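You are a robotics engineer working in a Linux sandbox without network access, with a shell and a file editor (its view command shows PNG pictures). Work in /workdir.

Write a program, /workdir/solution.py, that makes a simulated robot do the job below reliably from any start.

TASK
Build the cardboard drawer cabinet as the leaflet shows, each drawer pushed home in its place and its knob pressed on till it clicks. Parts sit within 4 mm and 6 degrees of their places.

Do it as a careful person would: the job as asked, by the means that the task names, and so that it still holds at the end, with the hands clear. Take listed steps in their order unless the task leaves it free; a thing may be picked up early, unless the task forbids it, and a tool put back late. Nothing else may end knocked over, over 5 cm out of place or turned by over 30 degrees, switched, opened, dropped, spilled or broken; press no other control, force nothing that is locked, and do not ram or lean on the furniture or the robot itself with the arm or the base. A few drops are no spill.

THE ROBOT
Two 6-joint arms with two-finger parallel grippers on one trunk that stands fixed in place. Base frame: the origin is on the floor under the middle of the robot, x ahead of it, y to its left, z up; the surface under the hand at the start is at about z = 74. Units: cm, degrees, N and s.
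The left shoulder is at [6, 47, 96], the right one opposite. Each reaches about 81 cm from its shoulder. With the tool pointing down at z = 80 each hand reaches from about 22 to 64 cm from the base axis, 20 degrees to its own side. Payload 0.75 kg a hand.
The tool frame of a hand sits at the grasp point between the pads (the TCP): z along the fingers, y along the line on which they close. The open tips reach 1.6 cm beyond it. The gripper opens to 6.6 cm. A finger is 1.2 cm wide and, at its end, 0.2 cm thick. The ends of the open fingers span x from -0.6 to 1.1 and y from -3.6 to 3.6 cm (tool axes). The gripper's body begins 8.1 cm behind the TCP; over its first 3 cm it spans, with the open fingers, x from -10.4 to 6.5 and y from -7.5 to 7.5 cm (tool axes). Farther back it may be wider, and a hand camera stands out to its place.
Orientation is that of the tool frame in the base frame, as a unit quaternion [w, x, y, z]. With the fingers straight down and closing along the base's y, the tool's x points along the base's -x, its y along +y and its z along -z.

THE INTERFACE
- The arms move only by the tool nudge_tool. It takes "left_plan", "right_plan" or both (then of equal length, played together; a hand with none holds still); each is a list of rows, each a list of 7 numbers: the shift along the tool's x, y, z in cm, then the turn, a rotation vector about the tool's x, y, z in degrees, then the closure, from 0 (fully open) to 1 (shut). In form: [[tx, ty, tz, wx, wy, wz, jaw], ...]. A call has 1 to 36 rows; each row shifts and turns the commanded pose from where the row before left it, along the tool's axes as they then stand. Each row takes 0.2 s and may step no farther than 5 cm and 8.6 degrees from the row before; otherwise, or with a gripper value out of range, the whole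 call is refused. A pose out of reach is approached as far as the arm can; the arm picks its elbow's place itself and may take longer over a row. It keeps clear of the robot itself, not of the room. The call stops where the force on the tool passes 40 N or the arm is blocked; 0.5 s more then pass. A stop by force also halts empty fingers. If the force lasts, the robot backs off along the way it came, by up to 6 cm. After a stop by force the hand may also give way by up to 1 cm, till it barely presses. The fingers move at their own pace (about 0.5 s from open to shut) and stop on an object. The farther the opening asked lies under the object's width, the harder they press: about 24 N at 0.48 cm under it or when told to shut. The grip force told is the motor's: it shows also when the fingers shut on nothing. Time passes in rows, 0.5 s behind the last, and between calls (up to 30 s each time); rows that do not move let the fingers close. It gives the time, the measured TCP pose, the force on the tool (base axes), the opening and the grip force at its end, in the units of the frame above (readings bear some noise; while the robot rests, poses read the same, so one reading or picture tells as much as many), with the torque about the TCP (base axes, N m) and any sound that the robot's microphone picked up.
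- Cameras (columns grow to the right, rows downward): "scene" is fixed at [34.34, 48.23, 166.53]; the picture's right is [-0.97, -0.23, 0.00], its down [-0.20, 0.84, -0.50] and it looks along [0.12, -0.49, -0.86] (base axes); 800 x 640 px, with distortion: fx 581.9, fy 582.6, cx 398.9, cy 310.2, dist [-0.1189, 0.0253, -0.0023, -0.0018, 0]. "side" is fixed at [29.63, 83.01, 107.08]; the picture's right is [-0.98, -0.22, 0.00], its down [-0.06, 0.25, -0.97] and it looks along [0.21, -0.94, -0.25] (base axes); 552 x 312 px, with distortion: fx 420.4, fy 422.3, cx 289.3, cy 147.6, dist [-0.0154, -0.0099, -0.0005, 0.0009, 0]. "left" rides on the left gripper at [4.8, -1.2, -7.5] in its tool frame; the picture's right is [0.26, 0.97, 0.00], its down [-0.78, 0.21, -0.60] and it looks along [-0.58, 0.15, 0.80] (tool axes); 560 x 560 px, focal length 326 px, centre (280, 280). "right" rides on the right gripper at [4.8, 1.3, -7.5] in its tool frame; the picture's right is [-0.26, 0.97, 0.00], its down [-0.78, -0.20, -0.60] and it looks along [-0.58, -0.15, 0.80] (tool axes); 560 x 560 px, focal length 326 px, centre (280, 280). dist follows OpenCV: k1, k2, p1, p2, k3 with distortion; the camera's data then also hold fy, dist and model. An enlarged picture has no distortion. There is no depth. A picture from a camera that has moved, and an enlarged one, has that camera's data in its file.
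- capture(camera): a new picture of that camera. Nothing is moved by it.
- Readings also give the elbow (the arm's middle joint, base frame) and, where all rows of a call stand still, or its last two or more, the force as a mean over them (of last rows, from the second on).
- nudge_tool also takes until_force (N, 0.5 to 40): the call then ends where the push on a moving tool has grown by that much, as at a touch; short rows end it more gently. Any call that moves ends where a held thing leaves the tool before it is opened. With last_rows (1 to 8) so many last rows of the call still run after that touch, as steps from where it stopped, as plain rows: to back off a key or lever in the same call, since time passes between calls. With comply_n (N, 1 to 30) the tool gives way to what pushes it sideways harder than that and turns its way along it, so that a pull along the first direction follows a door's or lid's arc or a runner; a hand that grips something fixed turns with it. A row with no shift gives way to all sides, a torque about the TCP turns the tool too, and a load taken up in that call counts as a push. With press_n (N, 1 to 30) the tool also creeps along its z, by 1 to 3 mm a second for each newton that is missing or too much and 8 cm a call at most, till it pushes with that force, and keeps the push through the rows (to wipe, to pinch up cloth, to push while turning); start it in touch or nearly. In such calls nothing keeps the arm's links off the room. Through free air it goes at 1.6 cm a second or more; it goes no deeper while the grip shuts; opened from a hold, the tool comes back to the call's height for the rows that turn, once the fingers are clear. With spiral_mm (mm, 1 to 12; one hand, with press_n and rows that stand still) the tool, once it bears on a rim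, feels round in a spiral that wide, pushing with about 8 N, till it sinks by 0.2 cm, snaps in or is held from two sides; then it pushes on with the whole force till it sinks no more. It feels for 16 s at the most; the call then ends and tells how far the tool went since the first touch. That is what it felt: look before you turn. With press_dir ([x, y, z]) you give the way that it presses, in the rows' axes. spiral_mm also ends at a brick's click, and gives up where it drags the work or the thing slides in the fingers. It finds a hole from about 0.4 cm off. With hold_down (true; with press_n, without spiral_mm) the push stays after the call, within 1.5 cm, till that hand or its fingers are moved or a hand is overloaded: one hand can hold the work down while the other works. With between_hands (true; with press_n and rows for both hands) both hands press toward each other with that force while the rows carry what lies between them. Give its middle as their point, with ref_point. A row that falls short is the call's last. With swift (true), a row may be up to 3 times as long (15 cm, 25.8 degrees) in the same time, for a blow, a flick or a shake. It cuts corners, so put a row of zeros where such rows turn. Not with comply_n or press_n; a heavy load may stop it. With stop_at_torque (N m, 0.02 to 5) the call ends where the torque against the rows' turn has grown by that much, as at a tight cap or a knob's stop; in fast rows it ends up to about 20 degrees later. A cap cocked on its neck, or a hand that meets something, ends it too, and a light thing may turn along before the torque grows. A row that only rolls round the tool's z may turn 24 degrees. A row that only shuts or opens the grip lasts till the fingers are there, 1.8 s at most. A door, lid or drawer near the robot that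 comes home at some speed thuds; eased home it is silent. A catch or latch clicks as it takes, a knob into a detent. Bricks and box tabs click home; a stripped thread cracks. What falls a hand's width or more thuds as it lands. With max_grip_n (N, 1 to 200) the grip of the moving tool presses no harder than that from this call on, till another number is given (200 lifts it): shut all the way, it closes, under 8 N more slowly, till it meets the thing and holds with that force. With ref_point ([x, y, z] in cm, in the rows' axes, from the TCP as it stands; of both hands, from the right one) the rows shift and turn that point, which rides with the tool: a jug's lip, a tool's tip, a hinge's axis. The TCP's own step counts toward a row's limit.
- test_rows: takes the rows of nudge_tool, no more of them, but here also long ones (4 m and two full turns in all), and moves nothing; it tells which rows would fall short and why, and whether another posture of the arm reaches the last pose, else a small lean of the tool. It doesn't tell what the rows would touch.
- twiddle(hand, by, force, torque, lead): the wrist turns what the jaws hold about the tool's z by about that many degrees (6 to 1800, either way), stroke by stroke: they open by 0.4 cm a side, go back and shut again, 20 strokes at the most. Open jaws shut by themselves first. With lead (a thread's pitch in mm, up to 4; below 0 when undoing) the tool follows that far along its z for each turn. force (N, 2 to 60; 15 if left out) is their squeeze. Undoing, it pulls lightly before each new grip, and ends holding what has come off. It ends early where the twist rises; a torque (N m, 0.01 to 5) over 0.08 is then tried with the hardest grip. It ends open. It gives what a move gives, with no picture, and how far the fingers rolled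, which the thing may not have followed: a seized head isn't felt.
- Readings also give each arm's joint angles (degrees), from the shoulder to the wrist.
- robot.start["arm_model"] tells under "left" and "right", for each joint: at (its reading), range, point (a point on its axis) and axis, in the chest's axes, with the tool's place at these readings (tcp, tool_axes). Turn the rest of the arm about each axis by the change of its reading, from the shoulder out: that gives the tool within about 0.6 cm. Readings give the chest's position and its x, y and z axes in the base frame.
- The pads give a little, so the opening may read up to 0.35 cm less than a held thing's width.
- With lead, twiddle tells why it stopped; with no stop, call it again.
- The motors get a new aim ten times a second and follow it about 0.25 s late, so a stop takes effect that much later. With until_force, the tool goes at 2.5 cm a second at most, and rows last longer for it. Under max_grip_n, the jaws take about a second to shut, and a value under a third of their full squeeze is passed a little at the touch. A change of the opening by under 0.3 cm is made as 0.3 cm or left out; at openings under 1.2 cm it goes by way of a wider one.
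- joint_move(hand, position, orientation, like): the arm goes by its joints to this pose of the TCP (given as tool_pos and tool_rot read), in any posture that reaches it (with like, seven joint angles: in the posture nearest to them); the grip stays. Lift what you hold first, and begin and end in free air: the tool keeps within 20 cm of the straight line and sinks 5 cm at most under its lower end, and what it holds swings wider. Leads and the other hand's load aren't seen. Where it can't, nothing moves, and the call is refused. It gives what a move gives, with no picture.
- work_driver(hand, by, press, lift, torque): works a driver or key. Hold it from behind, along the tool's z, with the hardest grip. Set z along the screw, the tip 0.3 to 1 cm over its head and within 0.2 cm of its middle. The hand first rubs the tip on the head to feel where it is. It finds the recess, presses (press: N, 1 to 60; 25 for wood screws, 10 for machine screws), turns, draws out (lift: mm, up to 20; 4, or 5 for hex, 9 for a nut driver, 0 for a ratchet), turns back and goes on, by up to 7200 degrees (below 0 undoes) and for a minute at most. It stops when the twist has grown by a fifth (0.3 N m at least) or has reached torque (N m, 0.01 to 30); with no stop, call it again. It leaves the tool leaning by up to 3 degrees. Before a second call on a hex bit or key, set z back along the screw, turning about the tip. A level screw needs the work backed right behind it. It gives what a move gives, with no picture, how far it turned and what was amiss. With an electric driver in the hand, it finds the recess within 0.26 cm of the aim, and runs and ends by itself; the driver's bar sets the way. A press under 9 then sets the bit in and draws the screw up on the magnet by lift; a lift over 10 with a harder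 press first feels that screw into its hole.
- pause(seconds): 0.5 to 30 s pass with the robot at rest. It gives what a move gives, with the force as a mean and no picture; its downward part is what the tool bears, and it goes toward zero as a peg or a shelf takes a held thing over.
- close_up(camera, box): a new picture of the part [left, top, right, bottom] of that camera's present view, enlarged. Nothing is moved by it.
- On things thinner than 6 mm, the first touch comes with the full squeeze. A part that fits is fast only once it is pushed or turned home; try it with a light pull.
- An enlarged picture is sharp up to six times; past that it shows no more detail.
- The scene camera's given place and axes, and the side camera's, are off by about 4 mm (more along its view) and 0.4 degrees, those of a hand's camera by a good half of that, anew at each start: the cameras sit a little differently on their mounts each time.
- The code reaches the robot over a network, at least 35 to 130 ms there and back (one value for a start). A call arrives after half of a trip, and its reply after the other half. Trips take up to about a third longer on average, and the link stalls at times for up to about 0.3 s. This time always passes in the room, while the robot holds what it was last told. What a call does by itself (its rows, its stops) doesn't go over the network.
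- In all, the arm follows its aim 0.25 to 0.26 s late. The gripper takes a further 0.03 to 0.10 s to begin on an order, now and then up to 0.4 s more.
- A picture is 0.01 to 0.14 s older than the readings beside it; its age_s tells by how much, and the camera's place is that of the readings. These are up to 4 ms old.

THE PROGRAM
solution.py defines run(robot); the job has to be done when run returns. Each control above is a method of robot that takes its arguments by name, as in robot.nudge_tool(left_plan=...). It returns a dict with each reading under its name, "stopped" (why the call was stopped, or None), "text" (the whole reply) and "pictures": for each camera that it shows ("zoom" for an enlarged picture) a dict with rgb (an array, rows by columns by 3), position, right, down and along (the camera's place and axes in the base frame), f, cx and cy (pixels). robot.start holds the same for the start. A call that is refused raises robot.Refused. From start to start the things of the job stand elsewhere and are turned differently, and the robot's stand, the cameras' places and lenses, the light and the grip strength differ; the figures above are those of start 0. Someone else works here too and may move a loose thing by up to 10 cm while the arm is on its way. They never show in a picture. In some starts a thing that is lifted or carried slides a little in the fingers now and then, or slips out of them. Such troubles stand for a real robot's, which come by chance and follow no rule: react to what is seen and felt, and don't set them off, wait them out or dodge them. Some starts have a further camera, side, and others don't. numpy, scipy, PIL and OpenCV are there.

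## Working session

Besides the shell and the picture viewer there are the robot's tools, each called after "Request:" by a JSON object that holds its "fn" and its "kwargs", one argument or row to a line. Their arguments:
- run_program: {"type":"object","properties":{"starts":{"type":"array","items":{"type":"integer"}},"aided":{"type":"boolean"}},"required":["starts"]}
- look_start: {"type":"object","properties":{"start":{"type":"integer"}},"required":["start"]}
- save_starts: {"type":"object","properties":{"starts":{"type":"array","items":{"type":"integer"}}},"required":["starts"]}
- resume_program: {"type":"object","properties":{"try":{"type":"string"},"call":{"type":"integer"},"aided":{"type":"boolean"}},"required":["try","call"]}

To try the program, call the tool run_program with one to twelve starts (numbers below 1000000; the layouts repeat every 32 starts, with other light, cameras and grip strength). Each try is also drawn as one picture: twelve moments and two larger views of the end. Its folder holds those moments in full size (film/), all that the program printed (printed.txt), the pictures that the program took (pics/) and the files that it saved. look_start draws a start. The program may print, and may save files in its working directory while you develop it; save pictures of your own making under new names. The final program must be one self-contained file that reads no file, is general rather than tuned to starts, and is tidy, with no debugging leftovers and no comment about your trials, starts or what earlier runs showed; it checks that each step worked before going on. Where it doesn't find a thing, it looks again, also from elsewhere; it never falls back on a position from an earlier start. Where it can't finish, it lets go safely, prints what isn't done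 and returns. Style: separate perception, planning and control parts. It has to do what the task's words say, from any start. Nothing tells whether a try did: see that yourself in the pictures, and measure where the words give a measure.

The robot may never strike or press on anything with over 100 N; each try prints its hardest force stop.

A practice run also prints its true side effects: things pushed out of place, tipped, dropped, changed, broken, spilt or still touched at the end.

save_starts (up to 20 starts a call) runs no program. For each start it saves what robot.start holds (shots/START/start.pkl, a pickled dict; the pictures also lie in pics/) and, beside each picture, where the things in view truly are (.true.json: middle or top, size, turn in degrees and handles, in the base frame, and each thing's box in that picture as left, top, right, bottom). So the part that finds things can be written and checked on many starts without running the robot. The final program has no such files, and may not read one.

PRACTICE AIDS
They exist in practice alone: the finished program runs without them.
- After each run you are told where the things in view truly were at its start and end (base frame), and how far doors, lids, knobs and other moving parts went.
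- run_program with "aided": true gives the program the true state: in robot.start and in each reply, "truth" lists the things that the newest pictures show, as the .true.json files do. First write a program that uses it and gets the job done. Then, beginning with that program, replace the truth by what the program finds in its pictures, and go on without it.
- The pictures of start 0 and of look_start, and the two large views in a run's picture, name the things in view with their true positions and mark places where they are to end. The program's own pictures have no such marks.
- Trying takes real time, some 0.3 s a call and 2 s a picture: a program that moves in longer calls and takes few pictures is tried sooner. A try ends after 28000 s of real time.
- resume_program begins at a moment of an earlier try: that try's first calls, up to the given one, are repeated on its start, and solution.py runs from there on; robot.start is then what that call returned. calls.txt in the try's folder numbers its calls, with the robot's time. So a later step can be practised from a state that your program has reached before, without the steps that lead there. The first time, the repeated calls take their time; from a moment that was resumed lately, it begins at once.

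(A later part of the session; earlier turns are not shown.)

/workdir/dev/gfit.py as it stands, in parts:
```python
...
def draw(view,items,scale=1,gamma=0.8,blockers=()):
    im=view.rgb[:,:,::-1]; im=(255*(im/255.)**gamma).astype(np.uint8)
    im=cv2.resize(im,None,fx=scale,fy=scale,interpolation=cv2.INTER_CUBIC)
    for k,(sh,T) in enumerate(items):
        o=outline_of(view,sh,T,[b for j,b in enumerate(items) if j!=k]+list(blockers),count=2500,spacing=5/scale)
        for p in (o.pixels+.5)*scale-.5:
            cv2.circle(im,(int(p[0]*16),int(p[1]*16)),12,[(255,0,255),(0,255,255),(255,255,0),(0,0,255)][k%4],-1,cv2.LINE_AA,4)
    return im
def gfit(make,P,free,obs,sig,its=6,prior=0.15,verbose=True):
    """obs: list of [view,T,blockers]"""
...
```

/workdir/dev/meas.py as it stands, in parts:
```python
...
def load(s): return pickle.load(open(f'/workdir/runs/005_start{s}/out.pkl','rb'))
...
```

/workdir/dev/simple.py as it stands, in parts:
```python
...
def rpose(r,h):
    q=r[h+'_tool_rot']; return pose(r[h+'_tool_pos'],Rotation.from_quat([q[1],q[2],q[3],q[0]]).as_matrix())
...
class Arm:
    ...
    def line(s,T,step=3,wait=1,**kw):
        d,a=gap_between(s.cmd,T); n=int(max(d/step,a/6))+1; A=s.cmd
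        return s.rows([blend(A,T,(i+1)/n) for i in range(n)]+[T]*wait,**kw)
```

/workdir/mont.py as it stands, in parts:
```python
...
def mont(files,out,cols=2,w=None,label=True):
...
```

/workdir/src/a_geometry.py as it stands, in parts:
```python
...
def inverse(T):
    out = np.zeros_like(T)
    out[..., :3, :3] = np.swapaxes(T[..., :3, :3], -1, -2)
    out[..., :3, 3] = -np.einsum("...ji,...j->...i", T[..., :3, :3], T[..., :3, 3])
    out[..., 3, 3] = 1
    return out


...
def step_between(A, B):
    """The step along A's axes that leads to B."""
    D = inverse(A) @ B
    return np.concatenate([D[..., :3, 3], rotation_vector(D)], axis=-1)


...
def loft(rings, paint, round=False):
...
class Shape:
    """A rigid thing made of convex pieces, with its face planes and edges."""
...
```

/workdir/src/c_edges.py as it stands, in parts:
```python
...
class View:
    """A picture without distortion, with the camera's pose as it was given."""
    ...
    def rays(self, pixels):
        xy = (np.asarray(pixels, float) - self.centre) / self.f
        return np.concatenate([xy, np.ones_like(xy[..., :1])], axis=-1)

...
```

```bash
cd /workdir && cat dev/simple.py dev/gfit.py dev/g_plinth.py dev/meas.py solution.py
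```

```text
import sys,pickle,time
sys.path.insert(0,'/workdir/src')
from f_kinematics import *
CAM={}
for s,sg in (('left',1),('right',-1)):
    CAM[s]=pose((4.8,-1.25*sg,-7.5),frame((0,0,0),(-.58,.15*sg,.8),(-.78,.205*sg,-.6))[:3,:3])
def rpose(r,h):
    q=r[h+'_tool_rot']; return pose(r[h+'_tool_pos'],Rotation.from_quat([q[1],q[2],q[3],q[0]]).as_matrix())
def tool(p,az,tilt,roll=0):
    return pose(p)@turn(Z,az)@turn(Y,-tilt)@turn(Y,180)@turn(Z,roll)
class Arm:
    def __init__(s,robot,h):
        s.robot,s.h=robot,h; s.k=Kinematics(h,robot.start); s.cmd=rpose(robot.start,h); s.jaw=0
        s.qc=s.k.nearest(s.cmd,s.k.from_reading(robot.start[h+'_joint angles'])); s.r=robot.start
    def rows(s,Ts,**kw):
        rows=[]
        for T in Ts:
            d=step_between(s.cmd,T); s.cmd=T; rows.append([*map(float,d[:3]),*map(float,d[3:]/DEG),s.jaw])
        for i in range(0,len(rows),36): s.r=s.robot.nudge_tool(**{s.h+'_plan':rows[i:i+36]},**kw)
        s.qc=s.k.nearest(s.cmd,s.qc)
        if s.r['stopped']: print('STOP',s.r['stopped'])
        return s.r
    def goq(s,q,wait=1):
        n=1
        while True:
            Q=s.qc+(q-s.qc)*np.linspace(0,1,n+1)[:,None]; T=s.k.tool(Q); d=step_between(T[:-1],T[1:])
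            if np.linalg.norm(d[:,:3],axis=1).max()<4 and np.linalg.norm(d[:,3:],axis=1).max()<8*DEG and np.abs(q-s.qc).max()/n<12*DEG: break
            n+=1
        s.qc=q
        return s.rows(list(T[1:])+[T[-1]]*wait)
    def line(s,T,step=3,wait=1,**kw):
        d,a=gap_between(s.cmd,T); n=int(max(d/step,a/6))+1; A=s.cmd
        return s.rows([blend(A,T,(i+1)/n) for i in range(n)]+[T]*wait,**kw)
"""fit geometry parameters over many views"""
import sys,pickle,time
sys.path.insert(0,'/workdir/src')
from c_edges import *
WOOD=(215,185,145); TEAL=(78,125,112); CARD=(170,118,60); DECK=(155,118,72); ROOF=(210,207,212); BODY=(205,165,110); KNOB=(205,135,75)
TABLE=Shape([box((20,110),(-65,65),(60,74),TEAL)])
def draw(view,items,scale=1,gamma=0.8,blockers=()):
    im=view.rgb[:,:,::-1]; im=(255*(im/255.)**gamma).astype(np.uint8)
    im=cv2.resize(im,None,fx=scale,fy=scale,interpolation=cv2.INTER_CUBIC)
    for k,(sh,T) in enumerate(items):
        o=outline_of(view,sh,T,[b for j,b in enumerate(items) if j!=k]+list(blockers),count=2500,spacing=5/scale)
        for p in (o.pixels+.5)*scale-.5:
            cv2.circle(im,(int(p[0]*16),int(p[1]*16)),12,[(255,0,255),(0,255,255),(255,255,0),(0,0,255)][k%4],-1,cv2.LINE_AA,4)
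    return im
def gfit(make,P,free,obs,sig,its=6,prior=0.15,verbose=True):
    """obs: list of [view,T,blockers]"""
    cov=np.diag(np.array(sig)**2); P0=dict(P)
    for it in range(its):
        sh=make(**P); alt=[make(**{**P,k:P[k]+1e-3}) for k in free]
        H=np.eye(len(free))/prior**2; g=np.array([P0[k]-P[k] for k in free])/prior**2; sup=[]
        for ob in obs:
            v,T=ob[:2]; bl=ob[2] if len(ob)>2 else ()
            if len(ob)<4: ob[2:]=[bl,T]
            f=fit_shape(v,sh,ob[3] if it<2 else T,cov if it<2 else cov*0.02,bl); T=ob[1]=f.pose; sup.append(round(f.support,2))
            o=outline_of(v,sh,T,bl,count=1500)
            if len(o.points)<20: continue
            pk=edge_peaks(v,o,[(sh,T),*bl],0,7,4); off,st=pk.offsets,pk.strengths
            wd=[2.5,2,1.5,1.2,1,.8,.8,.8][min(it,7)]
            lk=st*np.exp(-.5*(off/wd)**2); tot=lk.sum(1); w=tot/(tot+.15)/wd**2*0.3*pk.worth; r=(lk*off).sum(1)/(tot+1e-9)
            G=np.column_stack([((a.ends[o.edge,0]*(1-o.share[:,None])+a.ends[o.edge,1]*o.share[:,None]-o.points)*o.slopes[:,:3]).sum(1)/1e-3 for a in alt])
            J=o.slopes; A=(J.T*w)@J+np.linalg.inv(cov); B=(G.T*w)@J; b=(J.T*w)@r+np.linalg.inv(cov)@step_between(T,ob[3])
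            H+=(G.T*w)@G-B@np.linalg.solve(A,B.T); g+=(G.T*w)@r-B@np.linalg.solve(A,b)
        d=np.linalg.solve(H,g)
        for k,x in zip(free,d): P[k]+=x
    s=np.sqrt(np.diag(np.linalg.inv(H)))
    print('support',sup); print({k:'%.3f±%.3f'%(P[k],e) for k,e in zip(free,s)})
    return P
from gfit import *
from meas import load,truth
sys.path.insert(0,'/workdir'); from mont import mont
def rail(inner,out,thick,z0,h,sh,flat):
    return [(inner,z0),(inner+out*thick,z0),(inner+out*thick,z0+h),(inner+out*(thick-flat),z0+h),(inner,z0+sh)]
def make(H,g,t,h,sh,fl,y0,y1,sy,sh2,sth,sw,st,by,bg,ih,ish,ix0,ix1,oh,osh,ox,ex,eh,esh,wx,W,D):
    S=[box((-W,W),(-D,D),(0,H),WOOD)]
    for x in (-wx,0,wx):
        for s in (-1,1): S.append(prism(rail(x+s*g,s,t,H,h,sh,fl),1,(y0,y1),WOOD))
        S.append(prism(rail(sy,-1,st,H,sth,sh2,fl),0,(x-sw,x+sw),WOOD))
    for s in (-1,1):
        S.append(prism(rail(by-bg,-1,t,H,ih,ish,fl),0,(s*ix0,s*ix1),WOOD))
        S.append(prism(rail(s*ex,s,st,H,eh,esh,fl),1,(by-sw,by+sw),WOOD))
    S.append(prism(rail(by+bg,1,t,H,oh,osh,fl),0,(-ox,ox),WOOD))
    return Shape(S)
P=dict(H=1.8,g=.33,t=.3,h=1.0,sh=.55,fl=.06,y0=-4.4,y1=3.85,sy=-5.0,sh2=.4,sth=.8,sw=.28,st=.3,by=4.65,bg=.34,ih=1.3,ish=.85,ix0=1.3,ix1=8.3,oh=1.6,osh=1.1,ox=9.9,ex=10.0,eh=1.1,esh=.7,wx=9.6,W=10.6,D=5.65)
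obs=[]
for s,c in [(0,'scene'),(1,'scene'),(6,'scene'),(7,'scene'),(35,'scene'),(12,'side'),(26,'side'),(35,'side'),(7,'side'),(46,'side')]:
    o=load(s); t=truth(o,'cabinet plinth'); v=View(o[c+'_plinth'],c)
    obs.append([v,inverse(v.given)@flat_pose(*t['centre'][:2],74,t['yaw']),[(TABLE,inverse(v.given)@shift(z=-.3))]])
t0=time.time()
P=gfit(make,P,[k for k in P if k not in('wx',)],obs,[.7,.7,.7,.01,.01,.015],its=8)
print(time.time()-t0)
mont([draw(o[0],[(make(**P),o[1])],sc) for o,sc in [(obs[1],1),(obs[3],1),(obs[5],1.45),(obs[7],1.45)]],'/workdir/v/a.png',2,800)
import sys,pickle,numpy as np,cv2
sys.path.insert(0,'/workdir/src')
from a_geometry import *
def cam(p):
    T=pose(p['position'],np.column_stack([p['right'],p['down'],p['along']]))
    u,s,vt=np.linalg.svd(T[:3,:3]); T[:3,:3]=u@vt
    return T,np.array([[p['f'],0,p['cx']],[0,p['f'],p['cy']],[0,0,1]])
def load(s): return pickle.load(open(f'/workdir/runs/005_start{s}/out.pkl','rb'))
def truth(o,n): return [t for t in o['truth'] if t['name']==n][0]
def proj(Tco,K,P):
    c=apply(Tco,P); return (c@K.T)[:,:2]/c[:,2:]
def back(Tco,K,uv,axis,val):
    Toc=inverse(Tco); d=Toc[:3,:3]@np.linalg.solve(K,[uv[0],uv[1],1]); o=Toc[:3,3]
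    return o+d*(val-o[axis])/d[axis]
if __name__=='__main__':
    o=load(35); t=truth(o,'cabinet plinth'); Tc,K=cam(o['side_plinth'])
    To=flat_pose(*t['centre'][:2],74,t['yaw']); Tco=inverse(Tc)@To
    im=o['side_plinth']['rgb'][:,:,::-1]; im=cv2.resize(im,None,fx=3,fy=3,interpolation=cv2.INTER_CUBIC)
    im=(255*(im/255.)**0.7).astype(np.uint8)
    cv2.imwrite('/workdir/v/a.png',im)
    print(t,K,proj(Tco,K,[[-10.6,-5.65,0],[-10.6,-5.65,2],[10.6,-5.65,2],[10.6,5.65,2],[10.6,5.65,0]])*3)
import sys
sys.path.insert(0,'/workdir/dev')
from simple import *
def run(robot):
    s=robot.start; T={t['name']:t for t in s['truth']}
    A={h:Arm(robot,h) for h in ('left','right')}
    log=[]; rng=np.random.default_rng(int(s['right_tool_pos'][0]*100))
    def snap(a,tag,cam=None,box=None):
        r=robot.close_up(camera=cam or a.h,box=box) if box else robot.capture(camera=cam or a.h)
        p=list(r['pictures'].values())[0]
        log.append(dict(tag=tag,h=a.h,pic=p,r={k:v for k,v in a.r.items() if k not in('pictures','truth','text')},qc=a.qc.copy(),cmd=a.cmd.copy()))
    def sample(a,target,dist,zmin,n,tilts=(0,55),rolls=70):
        out=[]
        for i in range(20000):
            az0=heading(np.array(target)-a.k.shoulder)
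            P=tool((0,0,0),az0+rng.uniform(-70,70),rng.uniform(*tilts),0)@turn(Z,rng.uniform(-rolls,rolls)); P=turn(Z,0)@P
            if rng.random()<.5: P=tool((0,0,0),az0+rng.uniform(-110,110),rng.uniform(-35,15),rng.uniform(-30,30))
            C=P@CAM[a.h]; d=unit(C[:3,2]-rng.uniform(0,.55)*C[:3,1])
            P[:3,3]=np.array(target)-d*rng.uniform(*dist)-C[:3,3]
            q=a.k.solve(P)
            low=apply(P,[[0,0,1.6],[6.5,7,-8],[6.5,-7,-8],[-10.4,3,-8],[-10.4,-3,-8]])
            if within_range(q,.1) and q[4]>.4 and low[:,2].min()>zmin and low[:,0].max()<66 and P[0,3]>24 and low[:,1].min()>-55 and abs(q[3])<1.6: out.append(q)
            if len(out)==n: break
        cur=a.qc; order=[]
        while out:
            i=np.argmin([np.abs(q-cur).sum() for q in out]); cur=out.pop(i); order.append(cur)
        return order
    def safe(a,q):
        Q=a.qc+(q-a.qc)*np.linspace(0,1,10)[:,None]; z=a.k.tool(Q)[:,2,3]
        if z.min()<min(z[0],z[-1])-.5 or np.abs(q-a.qc).max()>.8:
            m=(a.qc+q)/2; m[1]-=.2; a.goq(m,0)
        a.goq(q)
    L,R=A['left'],A['right']
    L.goq(L.k.solve(tool((30,40,105),-10,0)))
    snap(R,'scene','scene')
    pl=T['cabinet plinth']['centre']
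    for q in sample(R,pl,(17,30),86,22): safe(R,q); snap(R,'plinth')
    q0=R.k.solve(tool((pl[0]-14,pl[1]-8,89),40,10)); safe(R,q0)
    for j in range(6):
        for sg in (1,-1):
            q=q0.copy(); q[j]+=sg*4*DEG; R.goq(q,0); R.goq(q0); snap(R,'play%d%+d'%(j,sg))
    for q in sample(R,T['cabinet deck']['centre'],(20,28),86,3): safe(R,q); snap(R,'deck')
    for q in sample(R,T['narrow red drawer']['centre'],(18,26),86,4): safe(R,q); snap(R,'drawer')
    safe(R,R.k.solve(tool((30,-40,105),10,0)))
    for q in sample(L,np.array(T['cabinet back']['centre'])+[-10,0,-3],(22,32),89,10): safe(L,q); snap(L,'rack')
    for q in sample(L,T['cabinet roof']['centre'],(20,28),88,3): safe(L,q); snap(L,'roof')
    pickle.dump(dict(log=log,truth=s['truth'],start={k:v for k,v in s.items() if k!='pictures'}),open('out.pkl','wb'))
```

View /workdir/start0/pics/000_scene.png

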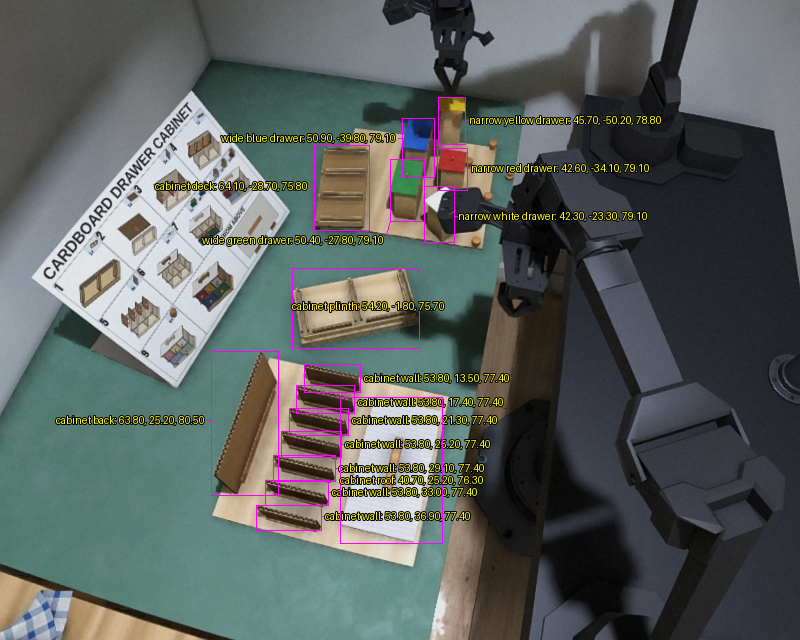

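```bash
cd /workdir && cat mont.py && python -c "
import cv2
im=cv2.imread('v/leaf.png'); print(im.shape)
cv2.imwrite('v/b.png',cv2.resize(im,None,fx=1400/im.shape[1],fy=1400/im.shape[1],interpolation=cv2.INTER_AREA))
"; cat shots/0/pics/*scene*.true.json | head -c 3000
```

```text
import sys,cv2,numpy as np
def mont(files,out,cols=2,w=None,label=True):
    ims=[cv2.imread(f) if isinstance(f,str) else f for f in files]
    w=w or ims[0].shape[1]
    ims=[cv2.resize(i,(w,int(i.shape[0]*w/i.shape[1])),interpolation=cv2.INTER_AREA if i.shape[1]>w else cv2.INTER_CUBIC) for i in ims]
    h=max(i.shape[0] for i in ims)
    rows=-(-len(ims)//cols)
    M=np.zeros((rows*h,cols*w,3),np.uint8)
    for k,i in enumerate(ims):
        if label and isinstance(files[k],str): cv2.putText(i,'/'.join(files[k].split('/')[-2:])[-34:],(3,14),0,0.45,(0,255,255),1)
        M[k//cols*h:k//cols*h+i.shape[0],k%cols*w:k%cols*w+w]=i
    cv2.imwrite(out,M)
if __name__=='__main__':
    mont(sys.argv[4:],sys.argv[1],int(sys.argv[2]),int(sys.argv[3]) or None)
(1400, 2000, 3)
{"time_s": 0.0, "things": [{"name": "cabinet plinth", "centre": [54.2, -1.8, 75.7], "size": [21.2, 11.3, 3.4], "yaw": 26.0, "tilt": 0, "foot_top_z": [74.0, 77.4], "box": [292, 268, 419, 348]}, {"name": "cabinet wall", "centre": [53.8, 36.9, 77.4], "size": [0.6, 9.0, 5.6], "yaw": -90.0, "tilt": 0, "foot_top_z": [74.6, 80.2], "box": [256, 505, 321, 530]}, {"name": "cabinet wall", "centre": [53.8, 33.0, 77.4], "size": [0.6, 9.0, 5.6], "yaw": -90.0, "tilt": 0, "foot_top_z": [74.6, 80.2], "box": [265, 480, 328, 505]}, {"name": "cabinet wall", "centre": [53.8, 29.1, 77.4], "size": [0.6, 9.0, 5.6], "yaw": -90.0, "tilt": 0, "foot_top_z": [74.6, 80.2], "box": [273, 455, 335, 481]}, {"name": "cabinet wall", "centre": [53.8, 25.2, 77.4], "size":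 [0.6, 9.0, 5.6], "yaw": -90.0, "tilt": 0, "foot_top_z": [74.6, 80.2], "box": [281, 431, 341, 457]}, {"name": "cabinet wall", "centre": [53.8, 21.3, 77.4], "size": [0.6, 9.0, 5.6], "yaw": -90.0, "tilt": 0, "foot_top_z": [74.6, 80.2], "box": [289, 408, 348, 435]}, {"name": "cabinet wall", "centre": [53.8, 17.4, 77.4], "size": [0.6, 9.0, 5.6], "yaw": -90.0, "tilt": 0, "foot_top_z": [74.6, 80.2], "box": [296, 385, 354, 413]}, {"name": "cabinet wall", "centre": [53.8, 13.5, 77.4], "size": [0.6, 9.0, 5.6], "yaw": -90.0, "tilt": 0, "foot_top_z": [74.6, 80.2], "box": [304, 364, 360, 392]}, {"name": "cabinet back", "centre": [63.8, 25.2, 80.5], "size": [19.8, 0.6, 11.8], "yaw": -90.0, "tilt": 0, "foot_top_z": [74.6, 86.4], "box": [211, 351, 278, 495]}, {"name": "cabinet deck", "centre": [64.1, -28.7, 75.8], "size": [21.0, 9.6, 2.4], "yaw": 102.0, "tilt": 0, "foot_top_z": [74.6, 77.0], "box": [314, 145, 369, 230]}, {"name": "cabinet roof", "centre": [40.7, 25.2, 76.3], "size": [21.2, 11.3, 3.4], "yaw": -90.0, "tilt": 0, "foot_top_z": [74.6, 78.0], "box": [340, 397, 442, 543]}, {"name": "wide blue drawer", "centre": [50.9, -39.8, 79.1], "size": [8.7, 5.2, 9.1], "yaw": -88.0, "tilt": 0, "foot_top_z": [74.6, 83.7], "box": [402, 118, 434, 177]}, {"name": "wide green drawer", "centre": [50.4, -27.8, 79.1], "size": [8.7, 5.2, 9.1], "yaw": -88.0, "tilt": 0, "foot_top_z": [74.6, 83.7], "box": [390, 159, 424, 221]}, {"name": "narrow red drawer", "centre": [42.6, -34.1, 79.1], "size": [5.5, 5.2, 9.1], "yaw": -88.0, "tilt": 0, "foot_top_z": [74.6, 83.7], "box": [437, 148, 467, 190]}, {"name": "narrow yellow drawer", "centre": [45.7, -50.2, 78.8], "size": [5.5, 5.2, 9.1], "yaw": -170.0, "tilt": 10, "foot_top_z": [73.8, 83.8], "box": [438, 97, 465, 144]}, {"name": "narrow white drawer", "centre":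 [42.3, -23.3, 79.1], "size": [5.5, 5.2, 9.1], "yaw": -127.0, "tilt": 0, "foot_top_z": [74.6, 83.7], "box": [424, 186, 454, 242]}]}
```

View /workdir/v/b.png

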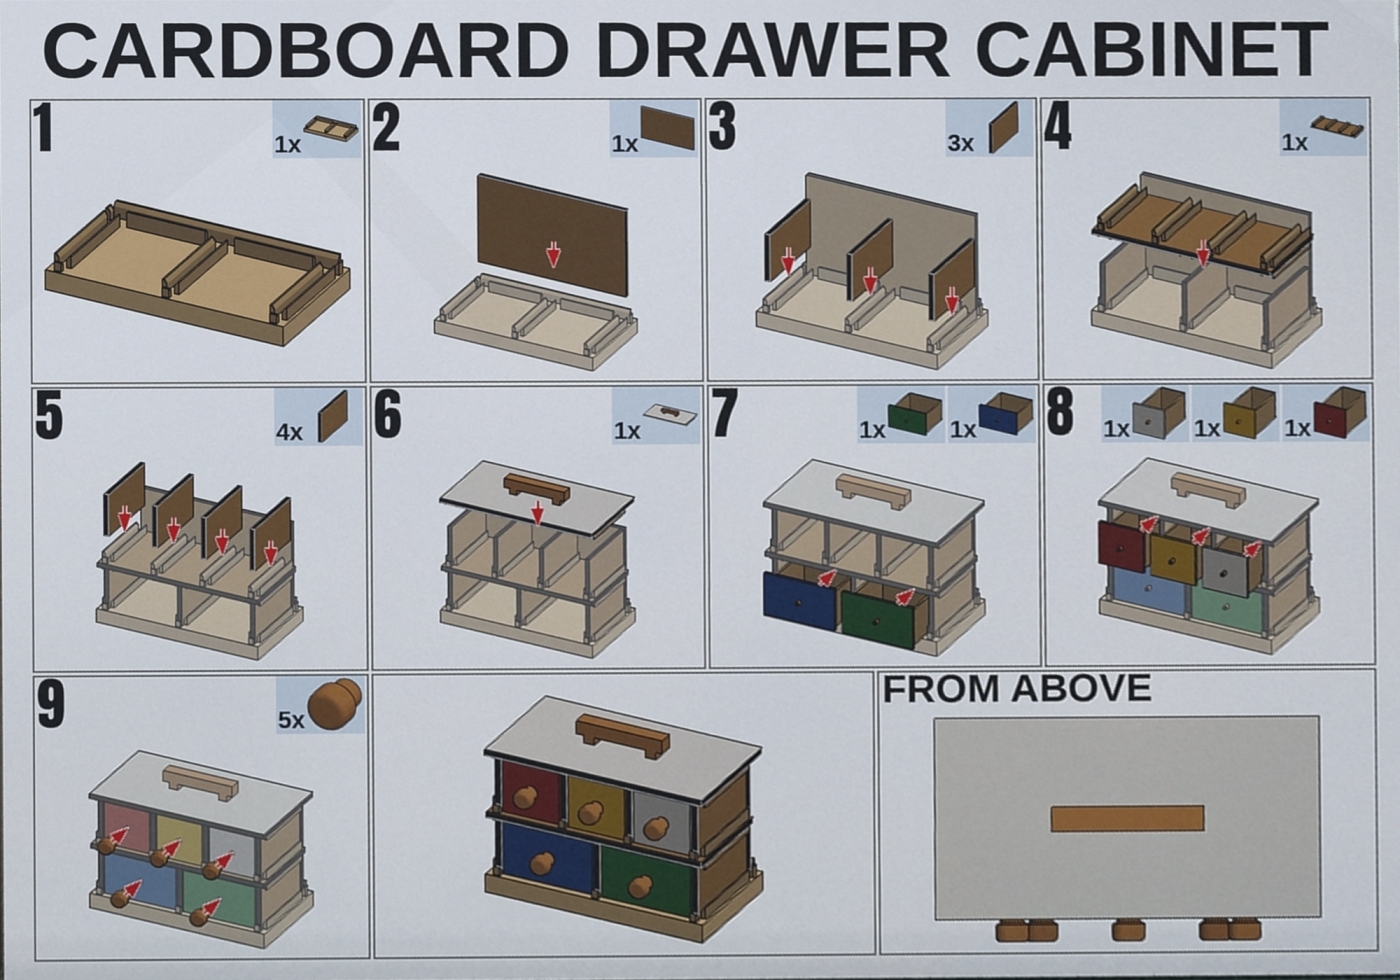

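```bash
cd /workdir && cat > dev/l6.py <<'E'
from gfit import *
from simple import *
sys.path.insert(0,'/workdir'); from mont import mont
def load6(s): return pickle.load(open(f'/workdir/runs/006_start{s}/out.pkl','rb'))
E
cd dev && python -c "
from l6 import *
o=load6(0)
L=[e for e in o['log'] if e['tag']=='plinth']
mont([np.ascontiguousarray(e['pic']['rgb'][:,:,::-1]) for e in L[::2][:9]],'/workdir/v/a.png',3,520)
print(L[0]['r']); print({k:v for k,v in L[0]['pic'].items() if k!='rgb'})
"
```

```text
{'stopped': None, 'time_s': 5.8, 'left_tool_pos': [30.05, 40.07, 104.55], 'left_tool_rot': [-0.002, 0.087, 0.996, -0.008], 'left_ft_force': [4.3, -0.2, 3.0], 'left_ft_torque': [-0.01, 0.15, -0.01], 'left_opening': 6.6, 'left_grip_force': 0.0, 'left_joint angles': [15.3, -20.4, 0.0, 113.6, 0.9, 86.9, 5.2], 'left_elbow': [1.31, 48.31, 126.19], 'right_tool_pos': [45.75, -4.95, 89.41], 'right_tool_rot': [0.197, -0.315, 0.928, -0.014], 'right_ft_force': [-4.8, -6.5, 0.0], 'right_ft_torque': [-0.03, 0.1, -0.05], 'right_opening': 6.6, 'right_grip_force': 0.0, 'right_joint angles': [51.1, 36.8, 0.0, 69.9, -16.1, 55.7, 20.6], 'right_elbow': [20.31, -29.31, 116.5], "right joints allow a turn about the tool's z of": [150.0, -190.0], 'chest position': [-0.0, 0.0, 95.99], 'chest axes': [[1.0, 0.0, 0.0], [0.0, 1.0, 0.0], [0.0, 0.0, 1.0]]}
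{'position': array([38.79, -7.41, 94.52]), 'right': array([-0.3755,  0.9253, -0.0526]), 'down': array([0.4578, 0.2345, 0.8576]), 'along': array([ 0.8059,  0.298 , -0.5117]), 'f': 326.3, 'cx': 280.0, 'cy': 280.0, 'age_s': 0.048}
```

View /workdir/v/a.png

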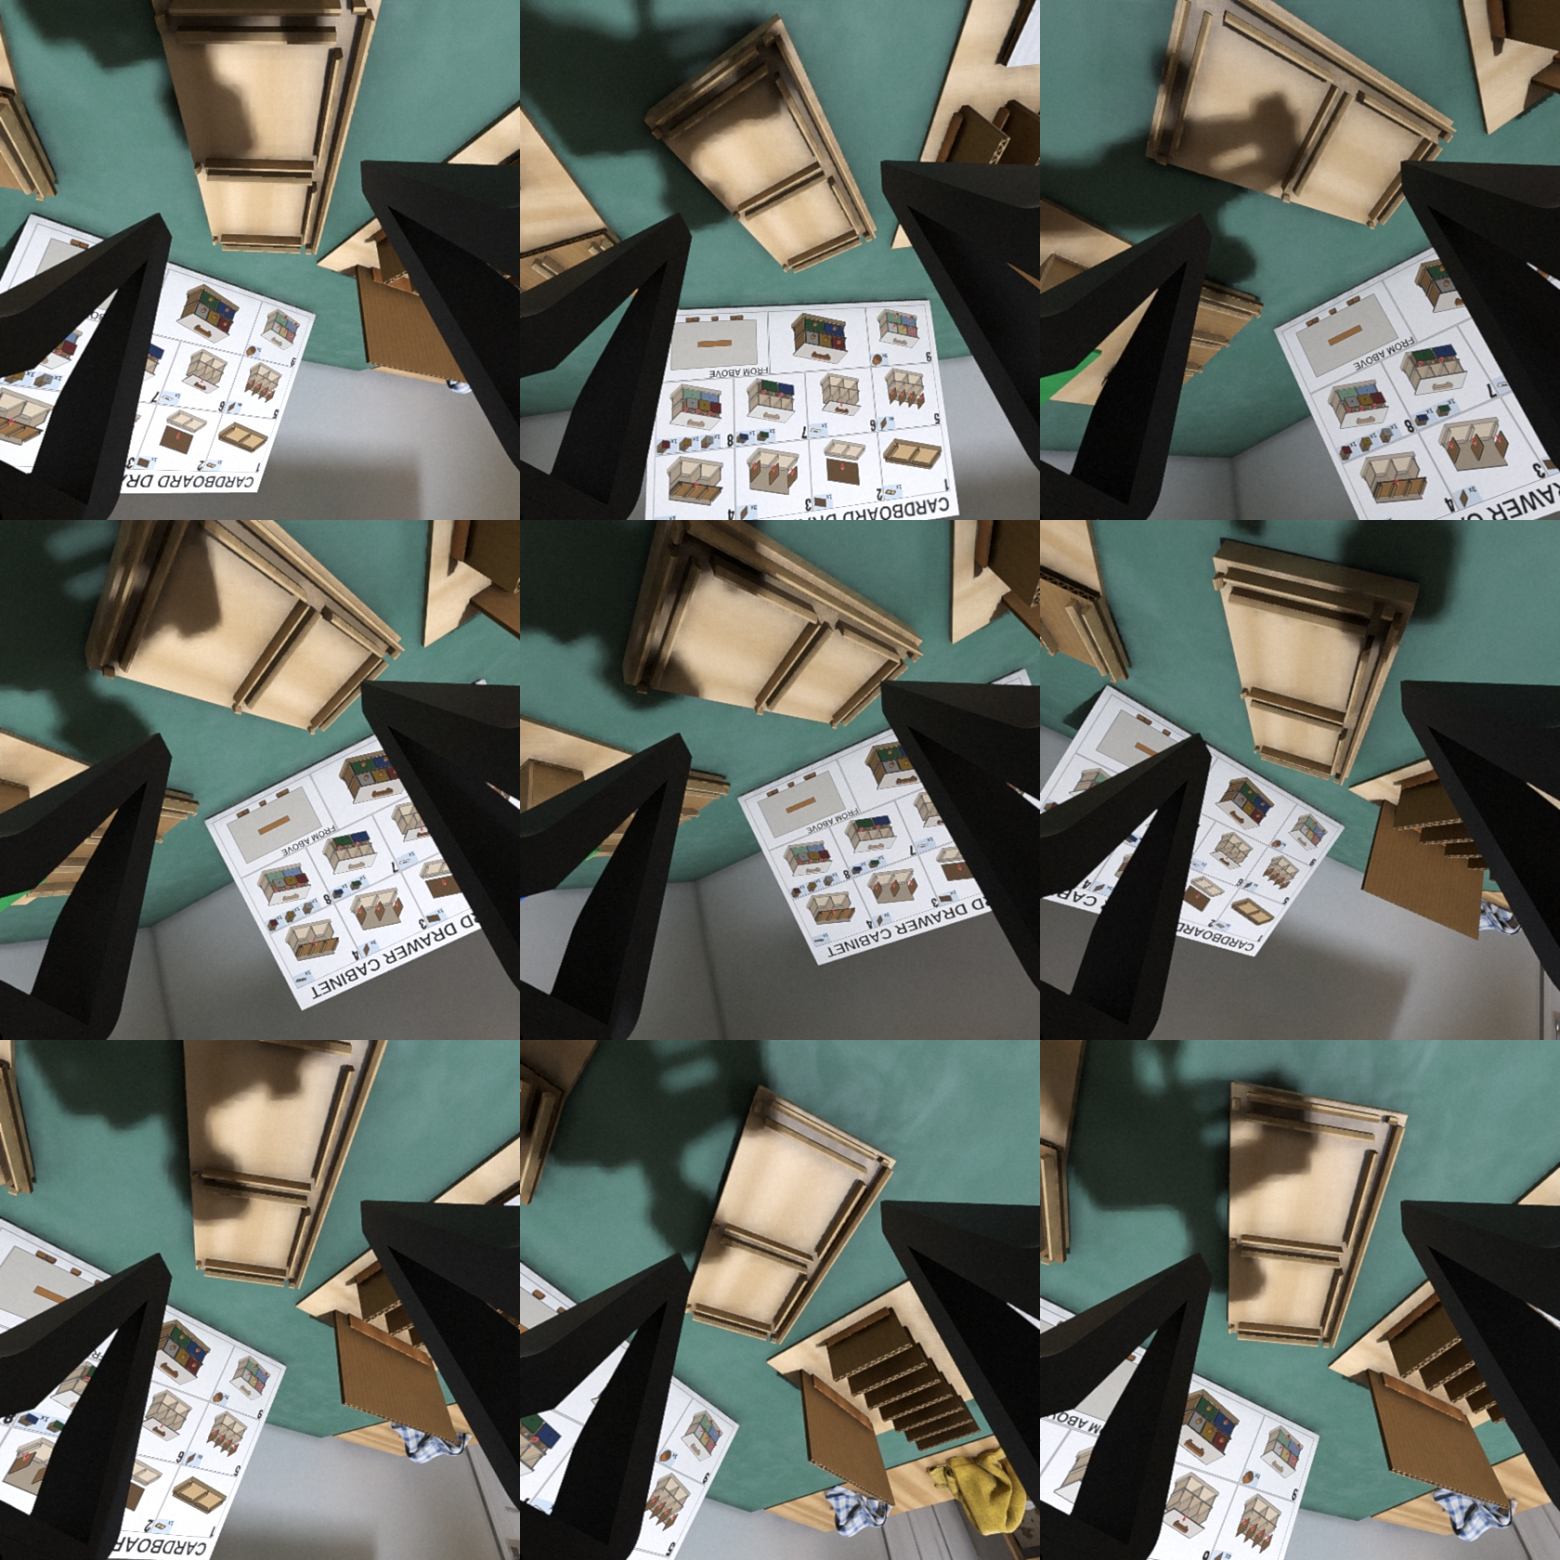

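```bash
cd /workdir/dev && python -c "
from l6 import *
o=load6(0)
L=[e for e in o['log'] if e['h']=='right' and e['tag']!='scene']
A=np.array([e['pic']['rgb'] for e in L]).astype(np.float32)
m=A.mean(0); im=(255*(m/255)**0.45).astype(np.uint8)[:,:,::-1]
im=cv2.resize(im,None,fx=2,fy=2,interpolation=cv2.INTER_CUBIC)
for k in range(0,560,40):
    cv2.line(im,(2*k,0),(2*k,12),(0,255,255),1); cv2.putText(im,str(k),(2*k,24),0,.4,(0,255,255)); cv2.line(im,(0,2*k),(12,2*k),(0,255,255),1); cv2.putText(im,str(k),(14,2*k+4),0,.4,(0,255,255))
cv2.imwrite('/workdir/v/a.png',im)
"; ls /workdir/runs/004_start0/pics /workdir/runs/003_start0/pics
```

```text
/workdir/runs/003_start0/pics:
000_left.json
000_left.png
000_right.json
000_right.png
000_scene.json
000_scene.png
000_side.json
000_side.png
001_zoom.json
001_zoom.png
002_zoom.json
002_zoom.png
003_zoom.json
003_zoom.png
004_zoom.json
004_zoom.png
005_zoom.json
005_zoom.png
006_zoom.json
006_zoom.png
007_zoom.json
007_zoom.png
008_zoom.json
008_zoom.png
009_left.json
009_left.png

/workdir/runs/004_start0/pics:
000_left.json
000_left.png
000_right.json
000_right.png
000_scene.json
000_scene.png
000_side.json
000_side.png
082_scene.json
082_scene.png
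083_right.json
083_right.png
084_side.json
084_side.png
085_zoom.json
085_zoom.png
086_zoom.json
086_zoom.png
```

View /workdir/v/a.png

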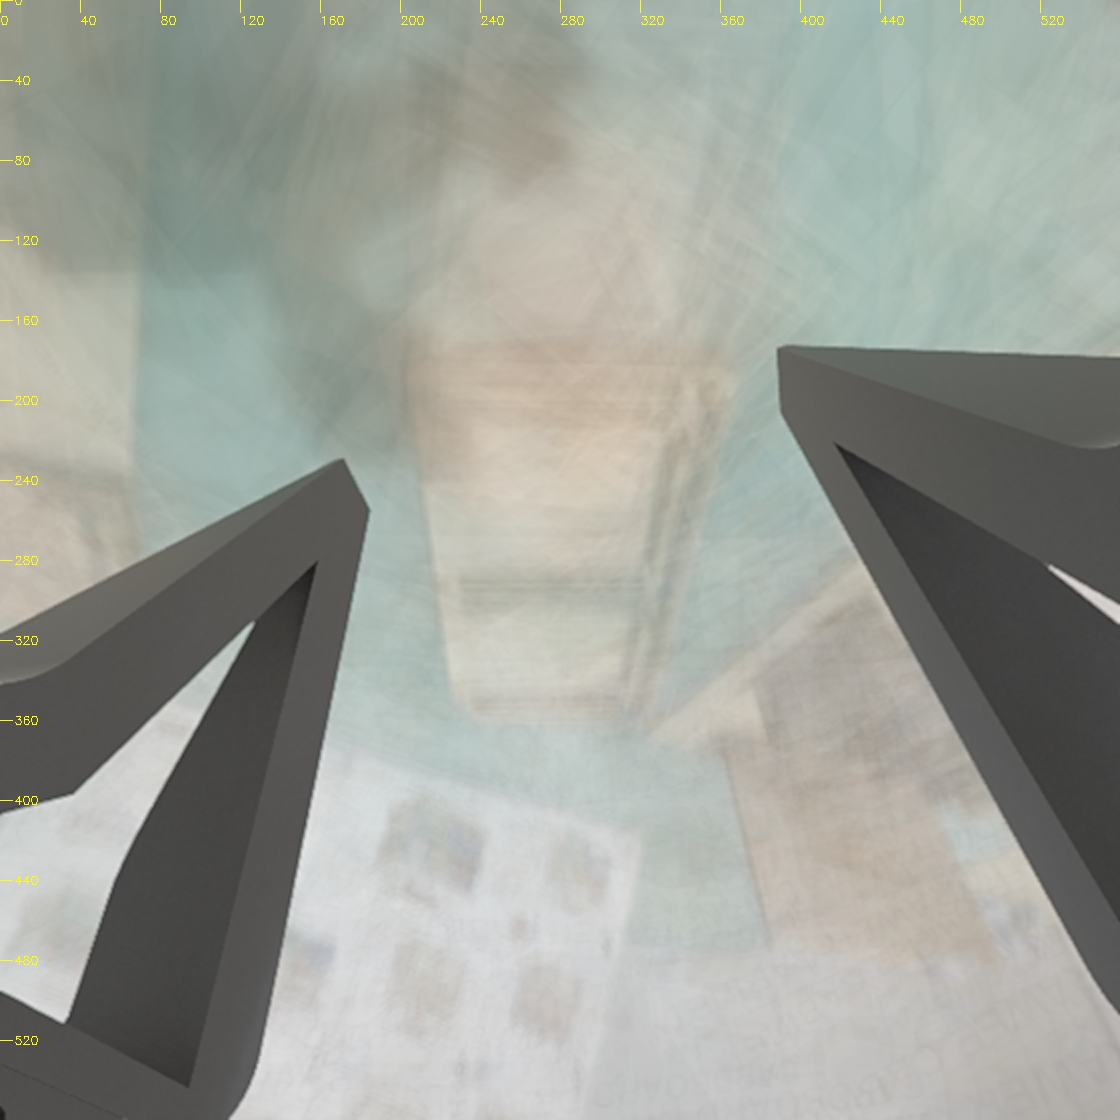

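```bash
cd /workdir/dev && python -c "
from l6 import *
o=load6(0)
e=[e for e in o['log'] if e['h']=='right' and e['tag']!='scene'][0]
v=View(e['pic'],'right'); M=inverse(rpose(e['r'],'right'))@v.given; print(M.round(3))
def bp(u,y):
    d=M[:3,:3]@v.rays(np.array(u)/2-.25); t=(y-M[1,3])/d[1]; return (M[:3,3]+t*d).round(2)
for u in [(343,459),(369,510),(255,1065),(228,1120),(70,665),(0,685),(317,562),(75,793),(0,814),(0,992),(190,1087)]: print(u,bp(u,-3.3))
for u in [(778,348),(781,411),(1070,445),(1120,445),(835,443),(1120,1015),(1120,595),(1120,920)]: print(u,bp(u,3.3))
def tri(a,b):
    d1=M[:3,:3]@v.rays(np.array(a)/2-.25); d2=M[:3,:3]@v.rays(np.array(b)/2-.25); o1=M[:3,3].copy(); o2=o1.copy(); d1[1]*=-1;o1[1]*=-1
    t=np.linalg.lstsq(np.column_stack([d1,-d2]),o2-o1,rcond=None)[0]; return (o1+t[0]*d1).round(2),(o2+t[1]*d2).round(2)
print(tri((343,459),(778,348)),tri((369,510),(781,411)),tri((317,562),(835,443)))
"
```

```text
[[-2.560e-01 -7.760e-01 -5.770e-01  4.666e+00]
 [ 9.670e-01 -2.060e-01 -1.510e-01  1.295e+00]
 [-1.000e-03 -5.960e-01  8.030e-01 -7.560e+00]
 [ 0.000e+00  0.000e+00  0.000e+00  1.000e+00]]
(343, 459) [ 0.78 -3.3   1.78]
(369, 510) [-0.2  -3.3   1.77]
(255, 1065) [-1.71 -3.3  -5.5 ]
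(228, 1120) [-1.57 -3.3  -5.93]
(70, 665) [ 2.09 -3.3  -3.99]
(0, 685) [ 2.38 -3.3  -4.45]
(317, 562) [ 0.31 -3.3  -0.36]
(75, 793) [ 1.43 -3.3  -4.68]
(0, 814) [ 1.81 -3.3  -5.08]
(0, 992) [ 1.08 -3.3  -5.88]
(190, 1087) [-0.96 -3.3  -5.85]
(778, 348) [1.22 3.3  0.79]
(781, 411) [0.3  3.3  0.85]
(1070, 445) [ 2.66  3.3  -4.73]
(1120, 445) [ 2.81  3.3  -5.02]
(835, 443) [ 0.94  3.3  -1.35]
(1120, 1015) [-0.35  3.3  -6.11]
(1120, 595) [ 2.15  3.3  -5.25]
(1120, 920) [ 0.32  3.3  -5.88]
(array([0.39, 3.77, 2.73]), array([0.41, 3.77, 2.74])) (array([-0.66,  3.73,  2.64]), array([-0.63,  3.73,  2.65])) (array([-0.31,  3.96,  0.66]), array([-0.28,  3.96,  0.68]))
```

```bash
cd /workdir/dev && cat > g_finger.py <<'E'
from l6 import *
DARK=(38,38,40)
def make(w,zt,xt0,xt1,tt,xb0,xb1,tb,xo1,xo0,wb):
    S=[]
    for s in (-1,1):
        S.append(loft([[(xt0,s*w,zt),(xt1,s*w,zt),(xt1,s*(w+tt),zt),(xt0,s*(w+tt),zt)],[(xb0,s*(w+wb),-4.5),(xb1,s*(w+wb),-4.5),(xo1,s*(w+tb),-4.5),(xo0,s*(w+tb),-4.5)]],DARK))
    return Shape(S)
P=dict(w=3.35,zt=1.6,xt0=-.2,xt1=.8,tt=.2,xb0=-1.2,xb1=2.3,tb=1.6,xo1=2.3,xo0=-1.2,wb=0)
obs=[]
for s in range(32):
    st=pickle.load(open(f'/workdir/shots/{s}/start.pkl','rb'))
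    for h in ('left','right'):
        v=View(st['pictures'][h],h); obs.append([v,inverse(v.given)@rpose(st,h),[]])
P=gfit(make,P,[k for k in P if k not in('xo0','xo1','wb')],obs,[.15,.15,.15,.004,.004,.004],its=8,prior=.4)
D=np.array([step_between(o[3],o[1]) for o in obs]); print(D[0::2].mean(0).round(3),D[1::2].mean(0).round(3),D.std(0).round(3))
mont([draw(o[0],[(make(**P),o[1])],1.4,.5) for o in obs[:4]],'/workdir/v/a.png',2,700)
E
python g_finger.py
```

```text
support [0.53, 0.52, 0.42, 0.42, 0.43, 0.48, 0.5, 0.42, 0.52, 0.4, 0.39, 0.42, 0.39, 0.44, 0.48, 0.41, 0.5, 0.47, 0.49, 0.46, 0.41, 0.43, 0.3, 0.41, 0.45, 0.33, 0.49, 0.36, 0.42, 0.48, 0.39, 0.32, 0.44, 0.42, 0.42, 0.46, 0.44, 0.48, 0.36, 0.45, 0.42, 0.41, 0.44, 0.5, 0.47, 0.52, 0.43, 0.45, 0.48, 0.47, 0.37, 0.44, 0.52, 0.46, 0.41, 0.46, 0.42, 0.44, 0.48, 0.47, 0.47, 0.5, 0.45, 0.45]
{'w': '3.325±0.005', 'zt': '1.484±0.010', 'xt0': '-0.182±0.004', 'xt1': '0.797±0.004', 'tt': '0.008±0.006', 'xb0': '-1.271±0.006', 'xb1': '2.226±0.002', 'tb': '1.592±0.004'}
[ 0.04  -0.047  0.045 -0.013 -0.001 -0.002] [0.084 0.087 0.025 0.014 0.    0.002] [0.2   0.169 0.186 0.014 0.004 0.003]
```

View /workdir/v/a.png

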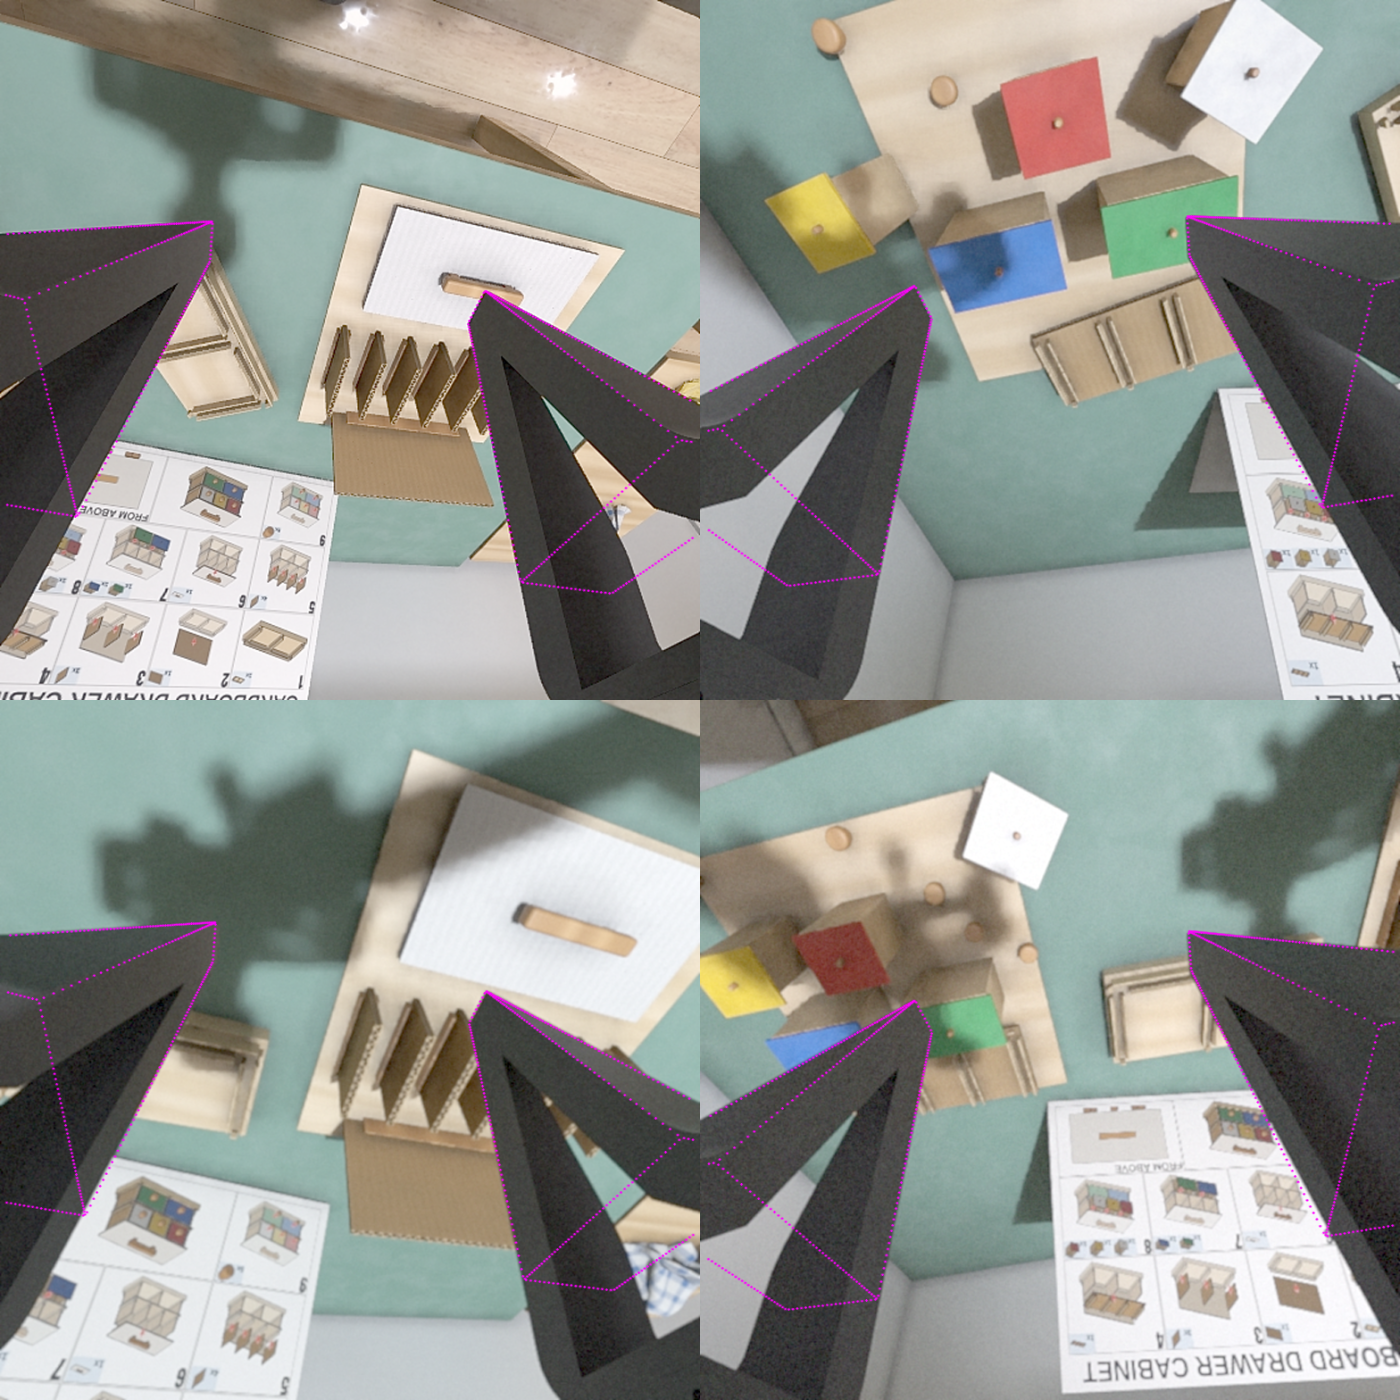

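```bash
cd /workdir/dev && sed -i "s/not in('xo0','xo1','wb')/not in('xo0',)/" g_finger.py && cat >> g_finger.py <<'E'
for k,h in enumerate(('left','right')):
    for nm,i in (('fit',1),('given',3)):
        A=np.array([step_between(CAM[h],inverse(o[i])) for o in obs[k::2]]); print(h,nm,A.mean(0).round(3),A.std(0).round(4))
print([round(o[0].f,1) for o in obs[:12]])
E
python g_finger.py | tail -8
```

```text
support [0.59, 0.57, 0.48, 0.52, 0.56, 0.57, 0.58, 0.59, 0.61, 0.56, 0.49, 0.56, 0.55, 0.6, 0.52, 0.61, 0.54, 0.55, 0.57, 0.58, 0.53, 0.56, 0.49, 0.55, 0.55, 0.48, 0.54, 0.53, 0.57, 0.54, 0.56, 0.41, 0.52, 0.57, 0.55, 0.59, 0.61, 0.58, 0.48, 0.55, 0.55, 0.56, 0.54, 0.58, 0.52, 0.63, 0.54, 0.57, 0.54, 0.53, 0.52, 0.58, 0.58, 0.59, 0.53, 0.53, 0.54, 0.54, 0.53, 0.58, 0.55, 0.58, 0.54, 0.52]
{'w': '2.957±0.009', 'zt': '0.477±0.018', 'xt0': '0.388±0.009', 'xt1': '1.270±0.009', 'tt': '0.077±0.005', 'xb0': '-1.130±0.006', 'xb1': '2.312±0.010', 'tb': '2.081±0.009', 'xo1': '2.323±0.010', 'wb': '0.356±0.004'}
[-0.017 -0.119  0.063 -0.01   0.001 -0.002] [0.03  0.165 0.019 0.01  0.002 0.002] [0.192 0.205 0.191 0.01  0.003 0.004]
left fit [ 0.171  0.144 -0.135  0.005 -0.006 -0.006] [0.126  0.1038 0.2401 0.0035 0.0015 0.0022]
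left given [-0.038  0.084 -0.094  0.004  0.004 -0.002] [0.0867 0.0689 0.0576 0.0011 0.0012 0.001 ]
right fit [-0.234  0.16  -0.038  0.004  0.006  0.006] [0.1154 0.1226 0.2224 0.003  0.0023 0.0032]
right given [ 0.004  0.083 -0.067  0.003 -0.004  0.002] [0.0583 0.0473 0.035  0.0009 0.0013 0.0011]
[326.3, 326.3, 326.3, 326.3, 326.3, 326.3, 326.3, 326.3, 326.3, 326.3, 326.3, 326.3]
```

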